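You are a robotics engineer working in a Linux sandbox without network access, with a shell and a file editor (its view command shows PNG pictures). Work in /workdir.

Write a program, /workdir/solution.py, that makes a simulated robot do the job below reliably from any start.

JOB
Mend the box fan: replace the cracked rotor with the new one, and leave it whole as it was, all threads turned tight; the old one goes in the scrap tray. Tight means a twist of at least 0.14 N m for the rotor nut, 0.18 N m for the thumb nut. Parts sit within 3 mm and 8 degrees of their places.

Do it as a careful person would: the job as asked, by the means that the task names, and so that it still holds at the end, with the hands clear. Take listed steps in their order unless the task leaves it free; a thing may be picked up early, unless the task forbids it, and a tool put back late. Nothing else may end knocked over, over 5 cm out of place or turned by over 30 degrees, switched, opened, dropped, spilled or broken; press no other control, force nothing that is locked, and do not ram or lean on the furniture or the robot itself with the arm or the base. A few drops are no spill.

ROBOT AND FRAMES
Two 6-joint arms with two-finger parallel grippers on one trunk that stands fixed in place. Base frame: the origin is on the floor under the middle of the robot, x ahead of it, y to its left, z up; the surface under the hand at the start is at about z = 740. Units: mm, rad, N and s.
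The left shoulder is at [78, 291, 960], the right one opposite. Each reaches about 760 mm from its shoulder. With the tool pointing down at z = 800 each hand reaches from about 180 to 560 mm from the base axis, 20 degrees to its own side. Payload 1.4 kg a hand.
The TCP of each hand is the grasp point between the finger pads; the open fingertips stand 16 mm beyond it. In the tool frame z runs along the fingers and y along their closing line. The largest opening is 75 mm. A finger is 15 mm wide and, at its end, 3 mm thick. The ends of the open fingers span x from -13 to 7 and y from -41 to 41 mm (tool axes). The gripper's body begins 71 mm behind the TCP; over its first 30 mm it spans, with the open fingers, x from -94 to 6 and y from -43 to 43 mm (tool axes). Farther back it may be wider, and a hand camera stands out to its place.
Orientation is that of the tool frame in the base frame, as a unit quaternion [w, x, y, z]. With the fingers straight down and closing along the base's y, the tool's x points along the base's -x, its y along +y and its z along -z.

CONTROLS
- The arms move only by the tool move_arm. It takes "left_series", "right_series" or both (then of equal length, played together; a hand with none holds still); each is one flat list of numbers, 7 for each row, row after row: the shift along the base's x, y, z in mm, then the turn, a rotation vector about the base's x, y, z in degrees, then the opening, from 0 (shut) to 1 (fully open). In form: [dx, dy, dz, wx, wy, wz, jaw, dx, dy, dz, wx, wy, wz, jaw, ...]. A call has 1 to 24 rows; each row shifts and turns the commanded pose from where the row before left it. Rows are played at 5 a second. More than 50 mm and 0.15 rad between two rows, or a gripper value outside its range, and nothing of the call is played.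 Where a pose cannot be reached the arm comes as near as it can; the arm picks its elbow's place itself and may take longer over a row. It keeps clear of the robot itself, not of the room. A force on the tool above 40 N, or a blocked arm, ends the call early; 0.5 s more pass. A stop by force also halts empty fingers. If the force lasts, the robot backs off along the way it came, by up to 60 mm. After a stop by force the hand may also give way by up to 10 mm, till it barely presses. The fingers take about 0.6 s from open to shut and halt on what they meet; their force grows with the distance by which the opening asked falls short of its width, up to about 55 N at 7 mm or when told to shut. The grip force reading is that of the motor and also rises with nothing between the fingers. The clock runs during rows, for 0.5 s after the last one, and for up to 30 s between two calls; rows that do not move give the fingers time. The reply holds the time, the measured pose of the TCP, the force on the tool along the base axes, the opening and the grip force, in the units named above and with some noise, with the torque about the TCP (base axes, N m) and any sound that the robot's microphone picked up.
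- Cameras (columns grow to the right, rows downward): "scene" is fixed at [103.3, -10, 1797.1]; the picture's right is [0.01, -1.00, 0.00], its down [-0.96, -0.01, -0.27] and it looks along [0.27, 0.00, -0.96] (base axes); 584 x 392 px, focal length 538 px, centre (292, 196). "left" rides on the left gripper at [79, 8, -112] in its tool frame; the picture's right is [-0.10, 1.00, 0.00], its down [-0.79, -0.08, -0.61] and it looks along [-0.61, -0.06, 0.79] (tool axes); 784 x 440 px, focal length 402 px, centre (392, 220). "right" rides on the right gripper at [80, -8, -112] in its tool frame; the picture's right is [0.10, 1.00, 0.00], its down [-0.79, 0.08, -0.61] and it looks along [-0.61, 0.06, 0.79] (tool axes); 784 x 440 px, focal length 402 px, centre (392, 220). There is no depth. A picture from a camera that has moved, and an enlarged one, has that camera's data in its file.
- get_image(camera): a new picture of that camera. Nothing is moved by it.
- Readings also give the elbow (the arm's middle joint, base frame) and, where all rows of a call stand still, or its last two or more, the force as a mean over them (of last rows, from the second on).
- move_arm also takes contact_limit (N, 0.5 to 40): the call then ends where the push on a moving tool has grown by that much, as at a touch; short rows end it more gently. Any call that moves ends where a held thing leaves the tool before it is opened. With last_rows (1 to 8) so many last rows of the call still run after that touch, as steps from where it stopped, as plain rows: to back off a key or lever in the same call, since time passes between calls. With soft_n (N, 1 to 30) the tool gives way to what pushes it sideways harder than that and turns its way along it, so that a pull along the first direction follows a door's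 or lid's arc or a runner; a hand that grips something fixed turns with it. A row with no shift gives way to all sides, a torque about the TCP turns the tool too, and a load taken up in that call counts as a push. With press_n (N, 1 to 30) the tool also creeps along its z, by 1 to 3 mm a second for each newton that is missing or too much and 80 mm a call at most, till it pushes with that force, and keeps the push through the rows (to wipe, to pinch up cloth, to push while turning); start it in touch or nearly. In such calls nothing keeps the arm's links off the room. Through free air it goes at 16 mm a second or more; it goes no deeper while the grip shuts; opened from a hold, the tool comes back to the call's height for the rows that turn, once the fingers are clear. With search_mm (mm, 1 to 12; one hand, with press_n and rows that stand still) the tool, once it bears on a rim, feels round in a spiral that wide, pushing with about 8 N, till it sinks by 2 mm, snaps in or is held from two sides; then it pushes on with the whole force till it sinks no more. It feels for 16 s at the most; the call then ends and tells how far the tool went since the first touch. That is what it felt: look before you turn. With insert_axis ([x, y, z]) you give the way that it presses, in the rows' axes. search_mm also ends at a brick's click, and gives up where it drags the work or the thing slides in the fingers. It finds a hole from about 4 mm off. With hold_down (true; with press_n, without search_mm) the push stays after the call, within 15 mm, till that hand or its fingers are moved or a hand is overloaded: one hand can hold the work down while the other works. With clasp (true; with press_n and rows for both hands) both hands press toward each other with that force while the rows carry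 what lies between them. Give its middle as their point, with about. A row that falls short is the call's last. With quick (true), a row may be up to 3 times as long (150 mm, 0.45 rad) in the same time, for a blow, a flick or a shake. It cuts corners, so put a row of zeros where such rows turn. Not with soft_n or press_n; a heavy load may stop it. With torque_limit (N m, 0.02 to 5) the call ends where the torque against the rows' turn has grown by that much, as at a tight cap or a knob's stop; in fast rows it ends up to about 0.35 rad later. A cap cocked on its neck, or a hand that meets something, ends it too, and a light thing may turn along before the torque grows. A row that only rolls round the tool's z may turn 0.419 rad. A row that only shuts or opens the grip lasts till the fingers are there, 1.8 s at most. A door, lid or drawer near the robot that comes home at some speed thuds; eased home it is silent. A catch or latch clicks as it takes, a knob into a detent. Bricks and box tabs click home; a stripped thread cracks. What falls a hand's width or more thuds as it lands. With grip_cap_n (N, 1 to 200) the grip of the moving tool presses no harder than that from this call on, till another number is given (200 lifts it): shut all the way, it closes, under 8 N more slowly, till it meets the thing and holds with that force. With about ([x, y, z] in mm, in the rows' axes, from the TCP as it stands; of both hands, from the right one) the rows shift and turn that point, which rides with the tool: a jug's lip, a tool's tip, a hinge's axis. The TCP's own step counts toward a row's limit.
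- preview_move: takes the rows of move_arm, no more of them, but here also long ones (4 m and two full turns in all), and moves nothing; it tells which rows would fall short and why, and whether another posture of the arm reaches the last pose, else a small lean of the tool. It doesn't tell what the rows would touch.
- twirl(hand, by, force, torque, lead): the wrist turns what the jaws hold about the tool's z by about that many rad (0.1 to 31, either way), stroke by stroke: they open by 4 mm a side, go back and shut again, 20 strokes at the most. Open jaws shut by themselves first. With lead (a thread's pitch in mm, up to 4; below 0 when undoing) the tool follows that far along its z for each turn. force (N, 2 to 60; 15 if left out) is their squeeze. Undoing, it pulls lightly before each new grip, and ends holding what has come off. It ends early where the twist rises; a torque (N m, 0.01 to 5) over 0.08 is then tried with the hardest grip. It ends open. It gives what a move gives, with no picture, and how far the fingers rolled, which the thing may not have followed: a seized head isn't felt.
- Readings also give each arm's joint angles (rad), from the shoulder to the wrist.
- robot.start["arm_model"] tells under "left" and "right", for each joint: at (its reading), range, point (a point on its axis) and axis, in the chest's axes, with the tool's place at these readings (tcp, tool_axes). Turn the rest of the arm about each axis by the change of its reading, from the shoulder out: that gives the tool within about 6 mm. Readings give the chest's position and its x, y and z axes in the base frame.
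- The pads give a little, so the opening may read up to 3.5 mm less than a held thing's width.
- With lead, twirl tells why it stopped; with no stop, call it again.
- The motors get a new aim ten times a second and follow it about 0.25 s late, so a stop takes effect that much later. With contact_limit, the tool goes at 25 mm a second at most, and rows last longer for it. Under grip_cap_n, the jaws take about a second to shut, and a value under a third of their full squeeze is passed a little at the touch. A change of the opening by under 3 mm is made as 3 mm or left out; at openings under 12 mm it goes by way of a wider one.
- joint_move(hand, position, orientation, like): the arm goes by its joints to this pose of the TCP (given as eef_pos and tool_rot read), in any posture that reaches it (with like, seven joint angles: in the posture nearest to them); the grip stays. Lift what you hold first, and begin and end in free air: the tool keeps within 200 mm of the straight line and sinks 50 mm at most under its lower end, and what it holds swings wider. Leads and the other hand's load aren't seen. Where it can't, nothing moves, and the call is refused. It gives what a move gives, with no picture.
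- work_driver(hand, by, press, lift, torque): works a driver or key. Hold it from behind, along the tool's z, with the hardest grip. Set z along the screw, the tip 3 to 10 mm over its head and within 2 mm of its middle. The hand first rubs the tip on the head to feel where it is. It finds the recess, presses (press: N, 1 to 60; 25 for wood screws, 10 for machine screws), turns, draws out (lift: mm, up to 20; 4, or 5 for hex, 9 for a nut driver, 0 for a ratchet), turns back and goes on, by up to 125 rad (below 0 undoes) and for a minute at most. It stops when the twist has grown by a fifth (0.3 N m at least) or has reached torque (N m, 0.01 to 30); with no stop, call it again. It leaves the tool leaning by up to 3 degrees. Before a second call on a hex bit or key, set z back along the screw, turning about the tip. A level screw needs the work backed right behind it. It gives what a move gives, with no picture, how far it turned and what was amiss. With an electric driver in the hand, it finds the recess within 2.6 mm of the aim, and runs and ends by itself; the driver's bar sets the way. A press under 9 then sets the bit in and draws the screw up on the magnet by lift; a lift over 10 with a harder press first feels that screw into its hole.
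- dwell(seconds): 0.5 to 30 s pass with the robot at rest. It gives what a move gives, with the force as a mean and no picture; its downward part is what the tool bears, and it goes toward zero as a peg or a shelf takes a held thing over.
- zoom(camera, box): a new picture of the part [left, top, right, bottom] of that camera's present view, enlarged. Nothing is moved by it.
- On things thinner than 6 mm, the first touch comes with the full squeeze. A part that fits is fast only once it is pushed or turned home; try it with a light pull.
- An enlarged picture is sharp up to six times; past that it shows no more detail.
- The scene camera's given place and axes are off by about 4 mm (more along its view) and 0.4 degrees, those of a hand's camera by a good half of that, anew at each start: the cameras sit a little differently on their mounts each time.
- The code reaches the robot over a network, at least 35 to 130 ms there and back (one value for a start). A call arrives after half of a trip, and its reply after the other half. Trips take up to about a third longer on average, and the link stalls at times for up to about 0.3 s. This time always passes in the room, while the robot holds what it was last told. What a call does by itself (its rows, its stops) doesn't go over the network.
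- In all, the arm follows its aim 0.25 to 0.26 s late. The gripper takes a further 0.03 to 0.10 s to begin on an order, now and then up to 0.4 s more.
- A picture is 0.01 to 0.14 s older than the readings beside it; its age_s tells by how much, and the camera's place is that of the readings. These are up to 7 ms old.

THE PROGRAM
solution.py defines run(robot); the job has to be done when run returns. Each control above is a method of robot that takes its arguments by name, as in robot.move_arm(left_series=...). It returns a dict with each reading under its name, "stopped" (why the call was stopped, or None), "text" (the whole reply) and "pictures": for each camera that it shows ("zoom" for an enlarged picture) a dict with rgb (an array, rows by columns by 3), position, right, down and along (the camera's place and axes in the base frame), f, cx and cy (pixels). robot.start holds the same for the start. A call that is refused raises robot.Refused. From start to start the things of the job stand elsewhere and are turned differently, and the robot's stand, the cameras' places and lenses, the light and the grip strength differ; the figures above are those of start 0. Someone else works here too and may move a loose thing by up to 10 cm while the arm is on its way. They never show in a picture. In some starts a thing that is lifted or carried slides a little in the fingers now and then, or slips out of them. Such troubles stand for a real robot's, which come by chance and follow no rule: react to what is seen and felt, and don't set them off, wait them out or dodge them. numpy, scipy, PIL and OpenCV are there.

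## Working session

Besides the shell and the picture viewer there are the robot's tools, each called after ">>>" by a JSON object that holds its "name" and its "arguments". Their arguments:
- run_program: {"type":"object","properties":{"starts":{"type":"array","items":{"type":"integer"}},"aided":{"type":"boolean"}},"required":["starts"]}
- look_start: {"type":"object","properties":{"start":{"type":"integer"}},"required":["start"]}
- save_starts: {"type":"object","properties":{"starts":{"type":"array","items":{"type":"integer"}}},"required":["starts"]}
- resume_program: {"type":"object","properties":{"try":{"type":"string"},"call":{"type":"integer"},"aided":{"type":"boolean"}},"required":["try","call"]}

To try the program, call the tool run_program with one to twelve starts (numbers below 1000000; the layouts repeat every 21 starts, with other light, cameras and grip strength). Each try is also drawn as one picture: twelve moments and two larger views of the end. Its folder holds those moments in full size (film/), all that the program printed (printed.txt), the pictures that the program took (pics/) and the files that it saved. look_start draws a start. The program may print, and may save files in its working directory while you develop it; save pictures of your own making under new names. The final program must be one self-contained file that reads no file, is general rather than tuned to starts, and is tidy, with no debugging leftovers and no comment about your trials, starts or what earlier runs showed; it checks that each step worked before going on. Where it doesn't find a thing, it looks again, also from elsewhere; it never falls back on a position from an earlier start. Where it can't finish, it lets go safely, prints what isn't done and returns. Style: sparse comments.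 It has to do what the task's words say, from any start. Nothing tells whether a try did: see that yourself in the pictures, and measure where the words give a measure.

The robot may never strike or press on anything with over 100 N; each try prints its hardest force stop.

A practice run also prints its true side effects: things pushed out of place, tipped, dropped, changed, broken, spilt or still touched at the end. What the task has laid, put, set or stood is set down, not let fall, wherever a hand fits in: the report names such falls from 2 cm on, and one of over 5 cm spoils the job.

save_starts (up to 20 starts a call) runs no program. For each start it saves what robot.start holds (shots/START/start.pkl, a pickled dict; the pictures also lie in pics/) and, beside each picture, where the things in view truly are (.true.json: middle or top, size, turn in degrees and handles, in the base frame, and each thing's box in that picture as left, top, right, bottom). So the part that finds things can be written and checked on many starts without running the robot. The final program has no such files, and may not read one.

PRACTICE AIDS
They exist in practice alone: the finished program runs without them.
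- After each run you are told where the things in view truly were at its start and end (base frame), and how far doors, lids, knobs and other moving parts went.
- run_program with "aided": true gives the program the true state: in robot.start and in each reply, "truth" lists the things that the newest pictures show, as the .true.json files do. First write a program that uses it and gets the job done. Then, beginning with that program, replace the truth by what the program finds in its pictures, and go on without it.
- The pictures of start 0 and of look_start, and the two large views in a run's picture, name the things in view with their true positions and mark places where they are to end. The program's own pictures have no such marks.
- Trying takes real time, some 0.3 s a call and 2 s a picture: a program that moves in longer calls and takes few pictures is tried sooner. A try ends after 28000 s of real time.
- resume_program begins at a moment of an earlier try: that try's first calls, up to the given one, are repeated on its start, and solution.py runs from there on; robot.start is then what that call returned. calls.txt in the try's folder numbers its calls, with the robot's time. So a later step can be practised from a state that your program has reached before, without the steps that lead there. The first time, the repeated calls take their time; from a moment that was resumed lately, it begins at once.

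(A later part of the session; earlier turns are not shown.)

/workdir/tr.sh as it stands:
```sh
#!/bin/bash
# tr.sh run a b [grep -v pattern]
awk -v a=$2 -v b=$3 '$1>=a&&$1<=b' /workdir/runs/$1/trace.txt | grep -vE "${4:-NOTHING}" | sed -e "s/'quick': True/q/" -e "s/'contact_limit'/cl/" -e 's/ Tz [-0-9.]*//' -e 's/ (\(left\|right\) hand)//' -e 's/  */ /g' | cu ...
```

```bash
cd /workdir && W=230 ./tr.sh 039_start310 160 200 | head -70; W=230 ./tr.sh 039_start310 355 420
```

```text
 160 284.9 mv r 1 [-6. 11.2 -0.3 0.4 0.2 0.5] jaw 35 F [ 3. 2. -1.2] gap 35.0 0.1 
 161 285.8 mv r 1 [-0.6 0.5 0.1 -0. -0.1 -0. ] jaw 35 F [ 0.1 0.5 -0.7] gap 35.0 0.1 
 162 287.2 mv r 4 [ 0.1 0.1 -20. 0. -0. -0. ] jaw 35 {cl: 14.0} F [-0.2 0.3 1.4] gap 35.0 0.0 
 164 288.4 look r at [-56.9 -58.2 77.2] yaw -66 True 86/95 innov [ 0.4 -0.7 0.1] [-0. 0.1 -0.2]
 164 288.4 gauge 0.18 count 0.00 64/69 true (array([-57., -56., 73.]), -90.0, 0)
 165 294.4 mv r 23 [-0.5 0.6 0.4 0.1 -0.1 0.2] jaw 35 {q} F [-3.3 -3.1 -0.8] gap 35.6 0.2 
 166 300.1 mv r 23 [-0. 0.1 0.7 -0. -0. 0. ] jaw 35 {q} F [2.5 2.2 0.1] gap 34.9 0.0 
 167 305.8 mv r 23 [ 0.1 -0.2 0.8 -0.1 0. -0. ] jaw 35 {q} F [-2.8 -3.3 -0.1] gap 35.6 0.0 
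 169 307.0 look r at [-55.3 -56.7 79.5] yaw -66 True 81/95 81/95 50/95 innov [1.6 0.9 0.2] [-0.1 -0. 0.4]
 169 307.0 gauge 2.09 count 1.77 53/70 true (array([-58., -56., 75.]), 166.0, 0)
 170 313.6 mv r 23 [-1.5 0. 0.3 0.2 -0.1 -0.2] jaw 35 {q} F [ 0.7 -0.4 -0.1] gap 35.6 0.1 
 171 319.3 mv r 23 [-0.2 -0.2 0.7 0. -0. -0. ] jaw 35 {q} F [-3.1 -3. -0.9] gap 35.6 0.0 
 172 325.2 mv r 23 [ 0.1 -0.1 0.6 0. 0. 0. ] jaw 35 {q} F [-0.4 -0.4 0.7] gap 35.6 0.0 
 174 326.4 look r at [-57. -56.3 80.7] yaw -66 True 78/95 innov [-0.7 0.5 -0.2] [-0. 0. 0.1]
 174 326.4 gauge 3.89 count 3.53 53/70 true (array([-58., -56., 76.]), 55.0, 0)
 175 332.2 mv r 23 [ 0.6 -0.7 0.8 -0.1 0. -0.3] jaw 35 {q} F [-3.5 -2.4 -0.4] gap 35.1 0.0 
 176 337.9 mv r 23 [ 0.1 -0. 0.8 -0. -0. 0. ] jaw 35 {q} F [-1.9 -1.5 0.3] gap 35.0 0.0 
 177 343.7 mv r 23 [ 0.3 0. 0.5 -0. 0. -0. ] jaw 35 {q} F [1.4 0.3 0. ] gap 34.7 0.1 
 179 344.8 look r at [-57.6 -57. 81.9] yaw -66 True 82/97 innov [-0.5 -0.2 -0.4] [-0.1 0. -0.1]
 179 344.8 gauge 5.4 count 5.30 53/68 true (array([-58., -56., 78.]), -40.0, 0)
 180 350.7 mv r 23 [ 0.3 -0.2 0.6 -0. -0. -0.1] jaw 35 {q} F [-0.1 1. 0.3] gap 34.9 0.0 
 181 356.5 mv r 23 [ 0.1 -0.1 0.1 -0. -0. -0. ] jaw 35 {q} F [ 3.3 1.9 -1.8] gap 35.0 0.1 
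 182 362.3 mv r 23 [-0.1 0. 0.1 0.1 -0. 0. ] jaw 35 {q} F [-2.6 -3.2 -0.3] gap 34.9 0.0 
 184 363.4 look r at [-56.4 -57.4 83.2] yaw -66 True 85/97 innov [ 0.7 -0.4 -0.1] [-0. -0. -0.1]
 184 363.4 gauge 5.99 count 6.00 61/70 true (array([-58., -56., 79.]), -139.0, 0)
 184 363.4 >> pick third thumb nut right 15 40.0
 185 365.6 mv r 5 [ -5.7 -8.1 1.1 -0.4 -8.5 107. ] jaw 35 {q} F [-1.4 -1.1 -1. ] gap 34.9 0.3 
 187 366.8 look r at [-53.4 -50.2 83.1] yaw 40 True 178/211 178/211 169/210 innov [3.8 7.5 0.6] [0.2 0. 0.5]
 188 368.5 mv r 1 [-3.6 -6.9 -0.2 0.2 0.1 -0.4] jaw 35 F [ 0.9 1.6 -0.5] gap 34.9 0.0 
 189 369.7 mv r 2 [0. 0. 0. 0. 0. 0.] jaw 20 F [0.2 0. 0.9] gap 23.9 33.7 
 189 369.7 >> draw_off right
 190 370.8 mv r 2 [ 0.5 -0.5 5.4 -0.3 -0.2 -0.1] jaw 20 {cl: 15.0} F [-0.8 1.1 -2.7] gap 23.9 33.8 
 192 371.9 look r at [-55.5 -58.4 86.3] yaw 40 True 176/204 176/204 164/204 innov [ 0.3 0.1 -0.4] [ 0. -0. 0.1]
 193 373.2 mv r 2 [-0.3 -0. 6.4 -0. 0. -0.1] jaw 20 {cl: 15.0} F [-0.5 -0.1 -2.6] gap 23.9 33.8 
 195 374.4 look r at [-55.3 -57.9 93.3] yaw 40 True 175/205 innov [ 1.1 -0.4 0. ] [ 0. -0.1 -0.2]
 195 374.4 inspect False 4/35 8/40 8/39 hold [-0. 0. 0.5] [-0.3 -0.2] third thumb nut at [-55.3 -57.9 79.8] yaw 0.6 tilt 0.4 | est-true [ 2.7 -2.9 -0.2] yaw -85.0 tilt 1
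 195 374.4 >> park right
 196 376.1 mv r 1 [ 0.4 0.2 27.8 0.4 -0.1 0. ] jaw 20 F [-1.9 -1.7 -1. ] gap 23.9 33.0 
 197 377.9 mv r 5 [ 34.4 -96.2 -53.7 -0.4 0.2 -19. ] jaw 20 {'quick': False} F [0.4 1.4 0.9] gap 23.9 33.8 
 199 379.0 look r at [ -22. -154.8 69.6] yaw 20 True 109/141 108/141 109/141 innov [ 1.3 -0.8 0.8] [ 0.2 -0.2 -0.1]
 199 379.0 inspect False 4/35 8/40 7/39 hold [-0. -0. 0.5] [-0.6 -0.4] third thumb nut at [ -22. -154.7 56.1] yaw -18.6 tilt 0.7 | est-true [ 3. -2.8 0.1] yaw -104.0 tilt 1
 199 379.0 >> set_down right [ 330. -197.5 740. ] 20.8
 200 381.7 mv r 1 [ -1.5 1. -44.3 -0.3 0.3 0.2] jaw 20 F [-0.1 0.2 3.1] gap 23.9 32.8 
 355 663.1 mv r 4 [ 0.7 -0.2 -10.4 -0.1 0.2 -0.1] jaw 22 {cl: 10.0} F [3. 0.9 3. ] gap 25.8 33.2 ["stopped in row 3: the force on the tool changed by as much as was asked; the commanded pose now lies on the row's line, as far alon
 356 664.3 mv r 2 [0. 0. 0. 0. 0. 0.] jaw 44 F [0. 0.6 1. ] gap 43.7 0.0 
 356 664.3 let go rotor nut [ 97.8 -132. 0.2]
 356 664.3 ==== step 7 scrap cracked rotor real 642
 356 664.3 >> scrap cracked rotor
 356 664.3 >> pick cracked rotor right 15 40.9
 357 666.0 mv r 3 [ -0.1 0. 112.8 0. -0.1 -0. ] jaw 44 F [ 5.5 2.3 -0.8] gap 43.7 0.1 
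 358 667.7 mv r 5 [-102.7 130.1 -0. 0.1 -0.1 23.3] jaw 45 {q} F [-2.3 -1.2 0.4] gap 43.7 0.0 
 360 668.9 look r at [ -2.7 -0.4 117.9] yaw 41 True 186/216 innov [-2. -0.3 -1.2] [-0.1 0.3 0.2]
 361 670.1 mv r 2 [ 1.8 0.7 -54.1 0.2 -0.1 -0.2] jaw 45 F [-0.2 0.1 2.8] gap 43.7 0.0 
 363 671.2 look r at [-0.1 0.9 64.6] yaw 41 True 210/241 innov [-0.3 -0. -0.4] [0. 0. 0.1]
 364 673.1 mv r 5 [ 0.3 -0.1 -21.8 -0. -0. -0.1] jaw 45 {cl: 14.0} F [ 0.6 -0.3 1.1] gap 43.7 0.1 
 366 674.2 look r at [-0.4 0.3 45.6] yaw 41 True 205/243 innov [ 0.4 -0.6 -0.3] [-0. 0. -0.]
 367 675.2 mv r 1 [ 0.1 0. -1.2 -0.1 0.1 -0.1] jaw 45 F [-0.1 0.6 1.1] gap 43.7 0.2 
 368 676.5 mv r 2 [0. 0. 0. 0. 0. 0.] jaw 30 F [-1. -0.5 4.6] gap 30.2 3.2 
 368 676.5 !! TROUBLE the fingers missed the cracked rotor
 368 676.5 >> recover
 369 677.3 mv l 1 [0. 0. 0. 0. 0. 0.] jaw 46 F [-0.8 0.1 -0.3] gap 45.8 0.1 
 370 678.5 mv l 2 [ 0. -1.6 -0.6 -0.2 -0.2 0.1] jaw 56 F [1.6 0.1 1. ] gap 55.9 0.0 
 371 679.4 mv r 1 [0. 0. 0. 0. 0. 0.] jaw 30 F [-0.8 0.2 5.4] gap 30.2 3.0 
 372 680.6 mv r 2 [ 0.5 -1.1 1.1 -0.1 -0.3 0.1] jaw 40 F [-2.1 -3. 2.4] gap 40.2 0.1 
 373 681.7 mv r 2 [ 0. -0.8 77.2 -0.1 -0. -0. ] jaw 40 F [ 1. 1.2 -2.5] gap 40.2 0.1 
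 373 681.7 >> scrap cracked rotor
 373 681.7 >> search cracked rotor
 374 682.5 mv l 1 [ 0.3 3. 1.8 0.4 0.3 -0.3] jaw 56 {q} F [-1.8 -1.3 -2.1] gap 55.9 0.2 
 375 683.4 mv r 1 [-0.8 1.6 0.1 0.2 0.3 -0. ] jaw 40 {q} F [-0.5 -0.4 -0.4] gap 40.2 0.0 
 377 684.5 look r at [ 1.2 -0.7 121.3] yaw 41 True 179/212 innov [ 0.4 -0.8 -0.2] [-0.1 -0. -0.2]
 377 684.5 reseated True 154/186 48/186 23/182 cracked rotor at [ 0. 0. 22.] yaw 4.4 tilt 0.0 | est-true [ 0. -1. 0.] yaw -90.0 tilt 0
 377 684.5 >> pick cracked rotor right 15 40.9
 378 686.3 mv r 2 [-0.8 0.8 0.5 0.1 0.2 0.1] jaw 45 {q} F [-2.6 -2.2 0.6] gap 45.2 0.0 
 380 687.4 look r at [ 1. -0.3 121.9] yaw 41 True 180/214 innov [-0.1 0.1 0.3] [ 0. -0. -0.1]
 381 688.7 mv r 2 [ -0.5 0. -56.7 0.1 0.1 0. ] jaw 45 F [-3.5 -2.4 2. ] gap 45.2 0.1 
 383 689.8 look r at [ 0.2 0.5 65.6] yaw 41 True 220/244 innov [-0.7 0.1 -0.4] [-0.1 0. 0.2]
 384 691.7 mv r 5 [ 0.5 -0.3 -21.8 0.1 -0. -0.2] jaw 45 {cl: 14.0} F [-1. 0.6 1.3] gap 45.2 0.0 
 386 692.8 look r at [ 0.3 -0.1 44.2] yaw 41 True 217/242 innov [ 0.1 0. -0.1] [ 0. -0. 0.1]
 387 694.5 mv r 2 [0. 0. 0. 0. 0. 0.] jaw 30 F [ 0.4 -0.1 1.5] gap 28.8 1.2 ['stopped in row 2: the held thing left the tool; the commanded pose is now the measured one']
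 387 694.5 !! TROUBLE stopped in row 2: the held thing left the tool; the commanded pose is now the measured one
 387 694.5 >> recover
 388 695.4 mv l 1 [0. 0. 0. 0. 0. 0.] jaw 56 F [-1. -1.4 -1.4] gap 55.9 0.1 
 389 696.6 mv l 2 [ 0.6 -0.6 0.4 -0.2 -0.3 0.1] jaw 66 F [-0.5 -0.1 -0.3] gap 65.8 0.0 
 390 697.4 mv r 1 [0. 0. 0. 0. 0. 0.] jaw 30 F [-0.2 -0.9 1.3] gap 28.8 1.2 
 391 698.7 mv r 2 [-0.1 0. -0. 0. -0. -0. ] jaw 39 F [0.2 0.4 0.9] gap 38.8 0.0 
 392 699.7 mv r 2 [-0.1 -0.2 76.4 -0. 0. -0. ] jaw 39 F [-0.4 -0.9 -1.8] gap 38.8 0.0 
 392 699.7 >> scrap cracked rotor
 392 699.7 >> pick cracked rotor right 15 40.9
 393 700.7 mv l 1 [-0.5 1.7 -0.4 0.3 0.5 -0.3] jaw 66 {q} F [-0.2 -0.9 0.1] gap 65.8 0.0 
 394 702.0 mv r 2 [-0.9 2.4 0.1 0.5 0.1 0.1] jaw 45 {q} F [ 0.1 -1.2 0.5] gap 44.8 0.1 
 396 703.1 look r at [ -0.7 -1.9 121.6] yaw 41 True 183/216 innov [ 0.1 -0.8 -0.1] [-0.1 0. -0.2]
 397 704.4 mv r 2 [ -0.1 1.3 -56.4 0.1 -0.1 0.2] jaw 45 F [-0.9 -1.6 1.6] gap 44.8 0.1 
 399 705.5 look r at [-1. 1.8 65.6] yaw 41 True 208/242 innov [-0. 0. -0.4] [-0. 0.1 -0. ]
 400 706.6 mv r 1 [ 0.7 -1.4 0.3 0. -0.1 0.1] jaw 45 F [2.1 2.5 0.1] gap 44.8 0.1 
 401 708.3 mv r 5 [ -0. -0. -22.2 -0. 0. 0. ] jaw 45 {cl: 14.0} F [ 0. -0.2 1.5] gap 44.8 0.0 
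 403 709.4 look r at [-0.9 -0.1 43.9] yaw 41 True 206/242 innov [-0.7 0.6 -0. ] [-0.1 -0. 0.2]
 404 710.5 mv r 1 [ 0.8 -0.1 -0.1 0.1 -0.1 -0.4] jaw 45 F [ 2.1 1.2 -0.3] gap 44.8 0.0 
 405 711.4 mv r 1 [ 0.6 -0. 0.8 0. 0.1 -0. ] jaw 45 F [ 0.4 0.2 -2. ] gap 44.8 0.1 
 406 712.2 mv r 1 [-0.5 0.4 0.1 -0.3 -0.1 -0.1] jaw 45 F [-1.8 -1.8 1. ] gap 44.8 0.0 
 407 713.0 mv r 1 [-1.1 -0.1 -0.9 -0. 0.1 -0. ] jaw 45 F [ 0.6 -0.1 0.4] gap 44.8 0.1 
 408 714.8 mv r 2 [0. 0. 0. 0. 0. 0.] jaw 30 F [-1.7 -2. 0.1] gap 34.4 33.7 
 408 714.8 >> draw_off right
 409 715.8 mv r 2 [ 0.1 -0.7 6. -0.3 -0.3 -0.1] jaw 30 {cl: 15.0} F [ 0.7 -0.2 -1.7] gap 34.4 33.2 
 411 717.0 look r at [ 1.1 -2.3 47.2] yaw 41 True 199/231 innov [ 0.6 -1. -0.4] [-0. 0.1 -0.1]
 412 719.5 mv r 8 [-0.8 1. 34.4 0. -0. 0.1] jaw 30 {cl: 15.0} F [ 0.5 0.5 -0.9] gap 34.4 33.6 
 414 720.6 look r at [ 0.9 -1.6 81.9] yaw 41 True 184/218 innov [ 0.2 -0.2 -0. ] [-0. -0. -0.1]
 414 720.6 inspect False 62/193 36/186 81/195 hold [ 0.4 -0. -0. ] [0.2 0.1] cracked rotor at [ 1.2 -1.4 60.1] yaw 4.3 tilt 0.2 | est-true [ 1.2 -2.3 -0.9] yaw -92.0 tilt 1
 415 722.7 mv r 1 [ 0.6 -0.6 38.3 -0.2 0.1 -0.1] jaw 30 F [-0.7 -0.5 -2. ] gap 34.4 33.8 
 416 724.6 mv r 7 [ 4.3 -292. 12.7 -4. 13.8 -48.1] jaw 30 {'quick': False} F [ 0.8 -0.9 -0.1] gap 28.6 0.0 ['stopped in row 6: the held thing left the tool; the commanded pose is now the measured one']
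 416 724.6 !! TROUBLE stopped in row 6: the held thing left the tool; the commanded pose is now the measured one
 416 724.6 >> recover
 417 725.5 mv l 1 [0. 0. 0. 0. 0. 0.] jaw 66 F [ 0.8 -0.6 0.2] gap 65.8 0.0 
 418 726.5 mv l 2 [ 0.2 -0.4 0.2 -0.2 -0.4 0.2] jaw 75 F [ 0.9 -0.1 -0.4] gap 74.8 0.0 
 419 727.3 mv r 1 [0. 0. 0. 0. 0. 0.] jaw 30 F [ 0.4 -1.2 -0.8] gap 28.6 0.0 
 420 728.4 mv r 2 [ 0.1 -0.1 0.1 -0.1 0. -0.1] jaw 39 F [-0.5 -0.4 -0.6] gap 38.5 0.2 
 420 728.4 >> scrap cracked rotor
 420 728.4 >> search cracked rotor
```

```bash
cd /workdir && wc -l src/*.py && cat src/a_core.py src/b_models.py
```

```text
  409 src/a_core.py
  240 src/b_models.py
  327 src/c_arm.py
  308 src/d_scene.py
  462 src/e_job.py
 1746 total
"""Swap the cracked rotor of a box fan, guided by the two hand cameras.

Lengths are in mm; yaw and pitch of a tool are in degrees.
"""
import copy
import functools
import itertools
import re

import cv2
import numpy as np
from scipy.spatial.transform import Rotation

UP = np.array([0.0, 0.0, 1.0])
TABLE = 740.0
TABLE_COLOUR = np.array([67.0, 100.0, 132.0])
GLARE_HUE = np.array([1.0, 1.2, 1.16])  # what is overexposed passes for both green and pale
CELL = 2.5
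GRID = np.stack(np.meshgrid(np.arange(120, 760, CELL), np.arange(-700, 700, CELL), [0], indexing="ij"), -1)[:, :, 0]


class Trouble(Exception):
    """A step did not work out."""


# ---------------------------------------------------------------- geometry

def rot(vector):
    return Rotation.from_rotvec(vector).as_matrix()


def rotvec(matrix):
    return Rotation.from_matrix(matrix).as_rotvec()


def spin(degrees):
    return rot(UP * np.radians(degrees))


def unit(vector):
    return vector / (np.linalg.norm(vector, axis=-1, keepdims=True) + 1e-12)


def heading(vector):
    return np.degrees(np.arctan2(vector[1], vector[0]))


def wrap(angle, period=360):
    return (angle + period / 2) % period - period / 2


def apart(a, b):
    """Distance as seen from above."""
    return np.linalg.norm((np.asarray(a) - b)[..., :2], axis=-1)


def at_height(point, z):
    return np.array([point[0], point[1], z])


def cheapest(cost):
    """The place of the table's grid where a cost is least."""
    return GRID[np.unravel_index(cost.argmin(), cost.shape)]


def ring(radius, z, count, start=0.0, end=360.0):
    a = np.radians(start + (np.arange(count) + 0.5) / count * (end - start))
    return np.stack([radius * np.cos(a), radius * np.sin(a), np.full(count, float(z))], 1)


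class Pose:
    def __init__(self, t=(0, 0, 0), R=np.eye(3)):
        self.t, self.R = np.array(t, float), R

    def __call__(self, points):
        return np.asarray(points, float) @ self.R.T + self.t

    def __matmul__(self, other):
        return Pose(self(other.t), self.R @ other.R)

    def __add__(self, shift):
        return Pose(self.t + shift, self.R)

    def inverse(self):
        return Pose(-self.R.T @ self.t, self.R.T)

    def nudged(self, step, pivot):
        """Shifted by step[:3] and turned by step[3:] about the pivot."""
        turn = rot(step[3:6])
        return Pose(turn @ (self.t - pivot) + pivot + step[:3], turn @ self.R)

    def step_to(self, other, pivot):
        change = other @ self.inverse()
        return np.concatenate([change(pivot) - pivot, rotvec(change.R)])

    @property
    def yaw(self):
        return heading(self.R[:, 0])

    @property
    def angle(self):
        return np.degrees(np.linalg.norm(rotvec(self.R)))

    @property
    def tilt(self):
        return np.degrees(np.arccos(np.clip(self.R[2, 2], -1, 1)))


def standing(point, yaw=0.0):
    return Pose(point, spin(yaw))


def spread(shift, turn, axes=np.eye(3)):
    """Covariance of a pose from its likely errors (mm, degrees) along the given axes."""
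    both = np.kron(np.eye(2), axes)
    return both @ np.diag(np.concatenate([shift, np.radians(turn)]) ** 2) @ both.T


# ---------------------------------------------------------------- pictures

def above(value, level, width):
    return 1 / (1 + np.exp(np.clip((level - value) / width, -30, 30)))


def tones(rgb):
    """Brightness, and the log ratios of green to red and of green to blue."""
    log = np.log(np.maximum(rgb, 0) + 3.0)
    return rgb.mean(-1), log[..., 1] - log[..., 0], log[..., 1] - log[..., 2]


def colour(bright=(None, None), to_red=(None, None), to_blue=(None, None)):
    def test(rgb):
        score = 1.0
        for value, (low, high), width in zip(tones(rgb), (bright, to_red, to_blue), (7, 0.028, 0.025)):
            if low is not None:
                score = score * above(value, low, width)
            if high is not None:
                score = score * above(-value, -high, width)
        return score * np.ones(rgb.shape[:-1])
    return test


@functools.lru_cache(None)
def other(test):
    return lambda rgb: 1 - test(rgb)


def either(first, second):
    return lambda rgb: np.maximum(first(rgb), second(rgb))


def between(inner, outer=None):
    """Test for an edge from one colour to another, or to anything else."""
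    outer = outer or other(inner)
    return lambda inside, outside: inner(inside) * outer(outside)


ANY = colour()
BLUE = colour(to_red=(0.17, None), to_blue=(None, -0.15))
TABLE_TOP = colour(to_red=(0.17, 0.8), to_blue=(None, -0.15))
GREEN = colour((45, None), (0.14, None), (-0.04, None))
DARK = colour((None, 102), (-0.12, 0.2), (-0.17, None))
PALE = colour((80, None), (-0.12, 0.22), (-0.17, 0.17))
BROWN = colour((35, None), (-0.3, 0.08), (0.22, None))
ORANGE = either(colour((25, None), (-1.0, -0.3), (0.25, None)), colour((60, None), (-1.0, 0.2), (0.52, None)))
RED = colour((25, None), (None, -0.5), (None, 0.22))
WARM = colour((15, None), (None, -0.05), (-0.02, None))
COOL = colour(to_red=(0.08, None))


def dark_rim(inside, outside):
    bright = inside.mean(-1)
    return np.maximum(DARK(inside), above(-bright, -26, 3)) * np.maximum(
        (BLUE(outside) + RED(outside)) * above(bright, 26, 3), above(outside.mean(-1) - 1.2 * bright, 4, 2))


def orange_rim(inside, outside):
    return np.maximum(ORANGE(inside) * (1 - ORANGE(outside)), WARM(inside) * COOL(outside))


class View:
    """A picture, colour-balanced on the table top, with the pose of its camera."""

    def __init__(self, picture, camera, gain=None):
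        rgb = picture["rgb"].astype(np.float32)
        small = cv2.blur(rgb, (5, 5))[::4, ::4]
        bright, to_red, to_blue = tones(small)
        table = small[(to_blue < -0.14) & (to_red > 0.12) & (bright > 40)]
        if len(table) > 300:
            gain = TABLE_COLOUR / np.median(table, 0)
        self.gain = np.ones(3) if gain is None else gain
        glare = above(np.minimum(rgb[..., 1], rgb[..., 2] + 8), 238, 4)[..., None]
        rgb = rgb * self.gain
        self.rgb = (rgb + glare * np.maximum(0, rgb[..., :1] * GLARE_HUE - rgb)).astype(np.float32)
        self.camera, self.focal = camera, picture["f"]
        self.centre = np.array([picture["cx"], picture["cy"]]) - 0.5
        self.clear = np.zeros(rgb.shape[:2], np.float32)
        self.clear[4:-4, 4:-4] = 1

    def project(self, points):
        local = (np.asarray(points, float) - self.camera.t) @ self.camera.R
        return local[..., :2] / np.maximum(local[..., 2:], 1) * self.focal + self.centre

    def ray(self, pixels):
        flat = (np.asarray(pixels, float) - self.centre) / self.focal
        return unit(np.concatenate([flat, np.ones_like(flat[..., :1])], -1)) @ self.camera.R.T

    def on_plane(self, pixels, z):
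        ray = self.ray(pixels)
        return self.camera.t + ray * (z - self.camera.t[2]) / np.minimum(ray[..., 2:], -0.02)

    def sample(self, image, pixels):
        grid = pixels.reshape(len(pixels), -1, 2).astype(np.float32)
        values = cv2.remap(image, grid[..., 0], grid[..., 1], cv2.INTER_LINEAR)
        return values.reshape(pixels.shape[:-1] + image.shape[2:])

    def outline(self, points):
        return cv2.convexHull(np.clip(self.project(points), -5000, 5000).astype(np.int32))

    def without(self, solids):
        view = copy.copy(self)
        view.clear = self.clear.copy()
        for solid in solids:
            if ((solid - self.camera.t) @ self.camera.R[:, 2]).max() > 20:
                cv2.fillConvexPoly(view.clear, self.outline(solid), 0)
        return view

    def chart(self, test, z):
        """How well each place of the table's grid, raised to z, matches a colour, and whether it is in view."""
        pixels = self.project(GRID + UP * z)
        seen = (self.sample(self.clear, pixels) > 0.99) & (apart(GRID, self.camera.t) < 2.5 * (self.camera.t[2] - z))
        return (test(self.sample(cv2.blur(self.rgb, (3, 3)), pixels)) * seen).astype(np.float32), seen

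    def spots(self, test, z, inner, outer, count=5, least=0.25):
        """Places where a disc of one colour lies within a band of table or tray, best first."""
        match, seen = self.chart(test, z)
        clutter = np.maximum(match, seen - self.chart(BLUE, z)[0] - self.chart(RED, z)[0])
        reach = int(outer[1] / CELL) + 1
        radius = CELL * np.hypot(*np.mgrid[-reach:reach + 1, -reach:reach + 1])

        def mean(values, kernel, least_seen):
            kernel = (kernel / kernel.sum()).astype(np.float32)
            share = cv2.filter2D(seen.astype(np.float32), -1, kernel)
            return cv2.filter2D(values, -1, kernel) / np.maximum(share, least_seen)

        score = mean(match, radius <= inner, 0.7) - mean(clutter, (radius >= outer[0]) & (radius <= outer[1]), 0.3)
        places = []
        while len(places) < count and score.max() > least:
            places.append(cheapest(-score) + UP * z)
            score[apart(GRID, places[-1]) < outer[0]] = 0
        return places


# ---------------------------------------------------------------- fitting models to pictures

class Edges:
    """Points on a model's edges: place, tangent, outward side, and a test of the colours across."""

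    def __init__(self):
        self.rows = np.zeros((0, 11))
        self.tests = []

    point = property(lambda self: self.rows[:, 0:3])
    along = property(lambda self: self.rows[:, 3:6])
    out = property(lambda self: self.rows[:, 6:9])
    kind = property(lambda self: self.rows[:, 9])
    loose = property(lambda self: self.rows[:, 10:])

    def add(self, points, along, out, test, loose=False):
        if test not in self.tests:
            self.tests.append(test)
        rows = np.zeros((len(points), 11))
        rows[:, 0:3], rows[:, 3:6], rows[:, 6:9] = points, along, out
        rows[:, 9:] = self.tests.index(test), loose
        self.rows = np.vstack([self.rows, rows])

    def line(self, a, b, out, test, count, margin=0.04, loose=False):
        share = np.linspace(margin, 1 - margin, count)[:, None]
        self.add(a + share * (b - a), unit(b - a), out, test, loose)

    def circle(self, centre, radius, test, count, start=0.0, end=360.0, side=1):
        out = ring(1, 0, count, start, end)
        self.add(centre + radius * out, np.cross(UP, out), side * out, test)

    def silhouette(self, solid, eye, test, spacing=1.5):
        corners = solid[cv2.convexHull(flatten(solid, solid, eye), returnPoints=False)[:, 0]]
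        closed = np.vstack([corners, corners[:1]])
        steps = np.diff(closed, axis=0)
        length = np.concatenate([[0], np.cumsum(np.linalg.norm(steps, axis=1))])
        marks = np.arange(spacing / 2, length[-1], spacing)
        points = np.stack([np.interp(marks, length, axis) for axis in closed.T], 1)
        self.add(points, unit(steps[np.searchsorted(length, marks) - 1]), unit(points - solid.mean(0)), test)

    def keep(self, chosen):
        self.rows = self.rows[chosen]
        return self


def flatten(points, solid, eye):
    """Points as seen from the eye, in mm on a plane through the solid."""
    towards = solid.mean(0) - eye
    across = unit(np.cross(towards, [0.3, 0.9, 0.1]))
    rays = points - eye
    rays = rays * (towards @ towards / np.maximum(rays @ towards, 1))[:, None]
    return (rays @ np.stack([across, np.cross(unit(towards), across)], 1)).astype(np.float32)


def covered(points, solid, eye, margin=0.0):
    """Which points lie within a convex solid's outline, seen from the eye."""
    hull = cv2.convexHull(flatten(solid, solid, eye))
    depths = [cv2.pointPolygonTest(hull, (float(u), float(v)), True) for u, v in flatten(points, solid, eye)]
    return np.array(depths) > -margin


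def find_edges(view, edges, pose, reach):
    """For each model point, the best edge pixel within reach, its normal and its strength."""
    pixels = view.project(pose(edges.point))
    tangent = unit(view.project(pose(edges.point + 0.1 * edges.along)) - pixels)
    normal = tangent[:, ::-1] * [1, -1]
    normal *= np.sign(((view.project(pose(edges.point + 0.1 * edges.out)) - pixels) * normal).sum(1))[:, None]
    offsets = np.arange(-reach - 4, reach + 5)
    probes = pixels[:, None] + offsets[None, :, None] * normal[:, None]
    profile = sum(view.sample(view.rgb, probes + k * tangent[:, None]) for k in (-1.5, -0.5, 0.5, 1.5)) / 4

    def at(shift):
        return profile[:, 4 + shift:len(offsets) - 4 + shift]

    inside, outside = (at(-2) + at(-3)) / 2, (at(2) + at(3)) / 2
    slope = [((at(k + 1) - at(k - 1)) * unit(outside - inside)).sum(-1) for k in (-1, 0, 1)]
    score = np.minimum(slope[1], np.linalg.norm(outside - inside, axis=-1))
    score = np.minimum(score, 60 + 0.1 * score) * ((slope[1] >= slope[0]) & (slope[1] > slope[2]))
    score *= np.sqrt(130 / np.clip((inside + outside).mean(-1), 40, 130))
    for kind, test in enumerate(edges.tests):
        chosen = edges.kind == kind
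        score[chosen] *= test(inside[chosen], outside[chosen])
    score *= view.sample(view.clear, probes[:, 4:-4]) > 0.99
    best = np.argmax(score * np.exp(-0.5 * (offsets[4:-4] / (0.8 * reach + 0.5)) ** 2), 1)
    rows = np.arange(len(pixels))
    before, peak, after = (s[rows, best] for s in slope)
    fraction = np.clip(0.5 * (before - after) / np.minimum(before - 2 * peak + after, -1e-6), -0.6, 0.6)
    return pixels + (offsets[4 + best] + fraction)[:, None] * normal, normal, score[rows, best]


class Fit:
    """The pose of an edge model that best agrees with a view and with what was expected."""

    LOOSE = np.array([0.8, 0.8, 0.01])

    def __init__(self, view, model, expected, cov, pivot, start=None, reaches=(8, 5, 3, 2, 2)):
        weight = np.diag(np.concatenate([np.zeros(6), self.LOOSE ** -2]))
        weight[:6, :6] = np.linalg.inv(cov)
        state = np.concatenate([expected.step_to(start or expected, pivot), np.zeros(3)])
        probes = np.diag([1e-2] * 3 + [1e-4] * 3 + [1e-2, 1e-2, 1e-4])
        for reach in reaches:
            pose = expected.nudged(state, pivot)
            edges = model(pose.inverse()(view.camera.t))
            edges.keep(view.sample(view.clear, view.project(pose(edges.point))) > 0.99)
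            self.visible = len(edges.rows)
            if self.visible < 8:
                self.pose, self.cov, self.good, self.share = pose, cov, 0, 0.0
                return
            goal, normal, strength = find_edges(view, edges, pose, reach + 2 * int(edges.loose.any()))

            def misses(s):
                shift = np.append(s[6:8], 0) + s[8] * np.cross(UP, edges.point)
                pixels = view.project(expected.nudged(s, pivot)(edges.point + edges.loose * shift))
                return ((pixels - goal) * normal).sum(1)

            for rounds in range(4):
                miss = misses(state)
                slopes = np.stack([(misses(state + p) - miss) / p.sum() for p in probes], 1)
                trust = (strength > 7) / (1 + (miss / max(0.6, reach / (2 + rounds))) ** 2) ** 2
                trust /= (1.5 * max(1, reach / 2)) ** 2
                information = slopes.T @ (slopes * trust[:, None]) + weight
                state = state - np.linalg.solve(information, slopes.T @ (trust * miss) + weight @ state)
        self.pose = expected.nudged(state, pivot)
        self.cov = np.linalg.inv(information)[:6, :6]
        self.good = int(((strength > 7) & (np.abs(misses(state)) < 1)).sum())
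        self.share = self.good / self.visible


def best(fits):
    return max(fits, key=lambda fit: fit.good)


def align(view, patches, poses, span, step=4, slide=False):
    """Of the poses, each swung about the camera or slid along the table by up to span pixels, the best in colour."""
    half = int(span / step)
    size = 2 * half + 1
    small = cv2.resize(view.rgb, None, fx=2 / step, fy=2 / step, interpolation=cv2.INTER_AREA)
    maps, best_score, best = {}, -np.inf, None
    for pose in poses:
        scores = np.zeros((size, size))
        for points, test in patches(pose.inverse()(view.camera.t)):
            if test not in maps:
                match = cv2.resize(test(small) - 0.45, None, fx=0.5, fy=0.5, interpolation=cv2.INTER_AREA)
                maps[test] = np.pad(match * cv2.resize(view.clear, match.shape[::-1]), size)
            image = maps[test]
            for u, v in np.round((view.project(pose(points)) + 0.5) / step - 0.5).astype(int) + size - half:
                if 0 <= u <= image.shape[1] - size and 0 <= v <= image.shape[0] - size:
                    scores += image[v:v + size, u:u + size]
        if scores.max() > best_score:
            best_score, best = scores.max(), (pose, np.unravel_index(scores.argmax(), scores.shape))
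    pose, (row, column) = best
    pixel = view.project(pose.t) + (np.array([column, row]) - half) * step
    if slide:
        return Pose(view.on_plane(pixel, pose.t[2]), pose.R)
    swing = np.cross(unit(pose.t - view.camera.t), view.ray(pixel))
    return pose.nudged(np.concatenate([np.zeros(3), swing]), view.camera.t)


# ---------------------------------------------------------------- the fingers, as the hand camera sees them

CAMERA_MOUNT = Pose([79.27, 7.79, -110.96], Rotation.from_matrix(
    [[-0.0973, -0.7871, -0.6092], [0.9953, -0.077, -0.0596], [0, -0.6121, 0.7908]]).as_matrix())
FINGER_CORNERS = np.array([
    [5.75, -2.55, 16.14], [5.88, -7.33, -11.34], [6.29, -25.74, -56.36], [4.26, -0.3, 17.07],
    [-7.8, 0.57, 13.35], [-55.31, -2.45, -40.03], [5.45, 2.75, 16.74], [6.13, 7.38, -11.88],
    [5.71, 23.47, -49.1], [3.53, 25.14, -62.87], [3.45, 0.46, 18.37], [-9.55, -0.33, 11.5],
    [-45.08, 1.85, -28.63], [7.83, -31.02, -64.37], [7.67, -11.47, -64.25]])
FINGER_LINES = [
    (0, 1, (0, -1, 0), 12), (1, 2, (0, -1, 0), 25), (3, 4, (0, 1, 0), 5), (4, 5, (0, 1, 0), 25),
    (6, 7, (0, 1, 0), 12), (7, 8, (0, 1, 0), 20), (8, 9, (0, 1, 0), 10), (10, 11, (0, -1, 0), 5),
    (11, 12, (0, -1, 0), 25), (13, 14, (0, 0, 1), 12), (0, 3, (1, 0, 1), 2), (6, 10, (1, 0, 1), 2)]


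def finger_corners(gap, mirror):
    corners = FINGER_CORNERS.copy()
    corners[:6, 1] -= gap / 2
    corners[6:, 1] += gap / 2
    return corners * [1, mirror, 1]


def finger_edges(gap, mirror):
    edges, corners, rim = Edges(), finger_corners(gap, mirror), between(DARK)
    for a, b, out, count in FINGER_LINES:
        edges.line(corners[a], corners[b], np.multiply(out, [1, mirror, 1]), rim, count, 0.15 if count > 2 else 0.35)
    return edges


def mask_fingers(view, mount, gap, mirror):
    tool = view.camera @ mount.inverse()
    pixels = view.project(tool(finger_corners(gap, mirror)))
    for chain in ([2, 1, 0, 3, 4, 5], [9, 8, 7, 6, 10, 11, 12]):
        side = pixels[chain]
        shape = np.vstack([side, [side[-1, 0], 9000], [side[0, 0], 9000]]).astype(np.int32)
        cv2.fillPoly(view.clear, [shape], 0)
        cv2.polylines(view.clear, [shape], True, 0, 7)
    cv2.fillConvexPoly(view.clear, view.outline(tool(block((6, 6), (-200, 200), (-100, -62)))), 0)


# ---------------------------------------------------------------- the fan (origin on the table, under the shaft)

def block(xs, ys, zs):
    return np.array(list(itertools.product(xs, ys, zs)), float)


def lathe(*rings):
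    return np.vstack([ring(radius, z, 36) for radius, z in rings])


PLATE = np.array([80.1, 94.8, 7.0])
CASE_HALF, CASE_CORNER, CASE_TOP, CASE_HOLE = 70.0, 11.4, 60.4, 61.7
CORNERS = np.array([[1, 1, 0], [-1, 1, 0], [-1, -1, 0], [1, -1, 0]], float)
STUDS = 57 * CORNERS
SIDES = np.array([[1, 0, 0], [0, 1, 0], [-1, 0, 0], [0, -1, 0]], float)
CASE_SOLID = np.vstack([lathe((CASE_CORNER, 8), (CASE_CORNER, CASE_TOP)) + c * (CASE_HALF - CASE_CORNER)
                        for c in CORNERS])
FAN_BOX = block((-72, 72), (-72, 72), (0, 84))
FAN_SOLID = np.vstack([block((-84, 84), (-99, 99), (0, 28)), FAN_BOX])


def fan_edges(eye, hole):
    edges, straight = Edges(), CASE_HALF - CASE_CORNER
    on_green, off_green, off_plate = between(GREEN, GREEN), between(GREEN), between(PALE)
    for out in SIDES:
        along = np.cross(UP, out)
        middle, half = out * PLATE + UP * PLATE, along * PLATE
        edges.line(middle - half, middle + half, out, off_plate, 24, loose=True)
    edges.keep(~covered(edges.point, CASE_SOLID, eye, 2))
    for out in SIDES:
        middle, half = out * CASE_HALF + UP * CASE_TOP, np.cross(UP, out) * straight
        edges.line(middle - half, middle + half, out, on_green if eye @ out > CASE_HALF + 8 else off_green, 40, 0.01)
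    for k, corner in enumerate(CORNERS):
        centre = corner * straight + UP * CASE_TOP
        edges.circle(centre, CASE_CORNER, between(GREEN, ANY), 8, 90 * k, 90 * k + 90)
        slant = np.degrees(np.arccos(CASE_CORNER / max(apart(eye, centre), CASE_CORNER)))
        for angle in heading(eye - centre) + np.array([-slant, slant]):
            out = spin(angle)[:, 0]
            if (out * corner)[:2].min() > 0:
                edges.line(centre + CASE_CORNER * out - 40 * UP, centre + CASE_CORNER * out, out, off_green, 12)
    if hole:
        edges.circle(UP * CASE_TOP, CASE_HOLE, between(GREEN, ANY), 90, side=-1)
    return edges


def fan_patches(eye):
    """Points that should look green, pale and blue."""
    grid = block(np.arange(-66, 67, 6), np.arange(-66, 67, 6), (CASE_TOP,))
    green = [grid[(apart(grid, 0) > 66) & (np.min([apart(grid, stud) for stud in STUDS], 0) > 16)]]
    pale, blue = [], []
    run = np.linspace(-1, 1, 15)[:, None]
    for out in SIDES:
        along = np.cross(UP, out) * run
        if eye @ out > CASE_HALF + 5:
            green += [out * CASE_HALF + 55 * along + UP * z for z in (35, 52)]
        pale.append((out + along) * (PLATE - 4) + UP * PLATE)
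        blue += [(out + along) * (PLATE + margin) for margin in (6, 14)]
        if eye @ out < CASE_HALF:
            blue.append((out + 0.7 * along) * (CASE_HALF + 6) + UP * CASE_TOP)
    pale, blue = np.vstack(pale), np.vstack(blue)
    blue = blue[~covered(blue, CASE_SOLID, eye, 2) & ~covered(blue, block(*np.outer(PLATE, [-1, 1])), eye, 2)]
    return [(np.vstack(green), GREEN), (pale[~covered(pale, CASE_SOLID, eye, 2)], PALE), (blue, BLUE)]


# ---------------------------------------------------------------- loose parts (origin in the middle of the underside)

class Part:
    """A thing on the table or in the fan. The parts of the fan are gripped from above, across a round head.

    width: what the fingers read on the head; grip: its height; squeeze: how much less is asked of the fingers;
    mark: height, radius and surrounding band of the patch of colour by which it is found;
    period: the turn that makes it look the same; stem: how far it slides down its stud or shaft;
    slants: the tilts at which it can lie on its side.
    """

    period, travel, squeeze, margin, enough = 0, 0.0, 4.5, 15.0, 0.55

    def __init__(self, name, tint, seat=(0, 0, 0), mounted=True):
        self.name, self.tint = name, tint
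        self.rim = {DARK: dark_rim, ORANGE: orange_rim}.get(tint, between(tint))
        self.seat, self.mounted = np.array(seat, float), mounted
        self.pose, self.lost, self.toppled, self.rise = None, not mounted, False, 0.0

    @property
    def handle(self):
        point = self.pose(UP * self.grip)
        return at_height(point, self.lowest(self.pose) + 15) if self.toppled else point

    def lowest(self, pose):
        return pose(np.vstack(self.solids))[:, 2].min()

    def rests(self, place):
        """The ways in which it may lie at a place of the table."""
        yaws = (0 if self.pose is None else self.pose.yaw) + np.arange(-4, 4) / 8 * self.period
        return [standing(at_height(place, TABLE), yaw) for yaw in yaws]

    def edges(self, eye):
        edges = Edges()
        for solid in self.solids:
            first = len(edges.rows)
            edges.silhouette(solid, eye, self.rim, max(1.5, self.radius / 25))
            seen = np.ones(len(edges.rows), bool)
            for cover in self.solids:
                if cover is not solid:
                    seen[first:] &= ~covered(edges.point[first:], cover, eye, 0.3)
            edges.keep(seen)
        return edges

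    def patches(self, eye):
        rim = self.edges(eye)
        sideways = unit(np.cross(rim.along, rim.point - eye))
        sideways *= np.sign((sideways * rim.out).sum(1))[:, None] * np.resize(self.bands, len(sideways))[:, None]
        return [(rim.point - sideways, self.tint), (rim.point + sideways, other(self.tint))]


class Nut(Part):
    """Right-hand thread of 1 mm pitch; it rests on the thread's start at `travel` over its seat."""

    travel, stem, radius, margin, bands = 6.0, 6.0, 14.0, 28.0, (2,)

    def rests(self, place):
        turns = [(0, 0), (0, 180), *itertools.product(range(0, 360, 24), self.slants)]
        poses = [Pose(R=spin(yaw) @ rot([0, np.radians(tilt), 0])) for yaw, tilt in turns]
        return [pose + at_height(place - pose(UP * self.height / 2), TABLE - self.lowest(pose)) for pose in poses]


class ThumbNut(Nut):
    width, height, grip, twist, slants = 24.1, 20.0, 14.0, 0.18, (63, 90)
    mark = (14, 10, (27, 34))
    solids = [lathe((12, 8.5), (12.7, 9.3), (12.7, 18.9), (11.9, 19.7)), lathe((8, 0), (8, 9))]


class RotorNut(Nut):
    width, height, grip, twist, slants = 26.1, 15.0, 10.5, 0.14, (90,)
    mark = (8, 11, (25, 32))
    solids = [lathe((12.7, 0), (13.6, 0.8), (13.6, 14), (12.6, 15))]


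class Rotor(Part):
    width, height, grip, radius, stem, period = 34.3, 22.0, 21.8, 57.0, 34.0, 360 / 7
    mark, enough = (7, 46, (64, 76)), 0.45
    hub = lathe((18, 0), (18, 21), (17, 22))
    blade = np.array([spin(angle) @ [radius, 0, z] for radius, angle, z in [
        (18, 6.0, 10.3), (33, 13.0, 10.8), (47.9, 16.5, 10.8), (54.7, 12.9, 9.6), (57, 7.7, 8.1),
        (57, -8.3, 4.3), (55, -14.4, 2.7), (48.1, -22.1, 1.3), (33, -26.0, 1.4), (18, -31.5, 1.5)]])
    blades = np.einsum("kij,nj->kni", [spin(k * 360 / 7) for k in range(7)], blade)
    solids = [hub, *blades]

    def edges(self, eye):
        edges = Edges()
        for blade in self.blades:
            for a, b in zip(blade, blade[1:]):
                edges.line(a, b, unit((a + b) / 2 - blade.mean(0)), self.rim, int(apart(a, b) / 3.5) + 1, 0.2)
        edges.keep(~covered(edges.point, self.hub, eye, 1))
        edges.circle(UP * 22, 17, between(ANY, ANY), 24)
        return edges

    def patches(self, eye):
        inner = np.vstack([blade.mean(0) + 0.7 * (blade - blade.mean(0)) for blade in self.blades])
        gaps = np.vstack([ring(62, 6, 42), ring(50, 6, 7, -3, 357), ring(55, 6, 7, -1, 359)])
        return [(np.vstack([inner, ring(12, 22, 12)]), self.tint),
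                (gaps[~covered(gaps, self.hub, eye, 1)], other(self.tint))]


class Guard(Part):
    width, height, grip, radius, stem, period, squeeze = 28.2, 14.0, 13.0, 90.0, 15.0, 90.0, 6.0
    mark = (9, 11, (26, 34))
    knob = lathe((15, 0), (15, 12.3), (14, 13.3))
    eyelet = lathe((8.5, 0), (8.5, 3))
    wires = [block((radius - 0.9, radius + 0.9), (-radius / 11, radius / 11), (2, 3.5)) @ spin(angle)
             for radius in np.arange(20.9, 63, 6) for angle in range(0, 360, 10)]
    solids = [knob, *(eyelet + STUDS[:, None]), *wires]

    def edges(self, eye):
        edges, metal = Edges(), between(other(BLUE), ANY)
        wires = np.vstack([ring(radius, 2.75, 36) for radius in (62.9, 50.9, 38.9)])
        along = unit(np.cross(UP, wires))
        for side in (-1, 1):
            out = side * unit(np.cross(along, wires - eye))
            edges.add(wires + 0.62 * out, along, out, metal)
        for stud in STUDS:
            edges.circle(stud + 3 * UP, 8.5, metal, 28)
            edges.circle(stud + 3 * UP, 3.5, metal, 12, side=-1)
        edges.keep(~covered(edges.point, self.knob, eye, 1))
        edges.silhouette(self.knob, eye, self.rim)
        return edges

    def patches(self, eye):
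        flank = ring(15, 5, 8, heading(eye) - 60, heading(eye) + 60)
        return [(np.vstack([ring(12, 13, 16), ring(6, 13, 6), flank]), GREEN),
                (np.vstack([ring(6.2, 3, 12) + stud for stud in STUDS]), other(BLUE)),
                (np.vstack([ring(13, 1.5, 12) + stud for stud in STUDS]), BLUE)]


class Tray(Part):
    height, half, radius, floor, period = 35.0, 85.0, 115.0, 4.0, 90.0
    mark, bands = (20, 75, (125, 140)), (2.5, 6, 2.5, 15)
    solids = [np.vstack([lathe((6, 0), (7, 35)) + 78 * corner for corner in CORNERS])]
```

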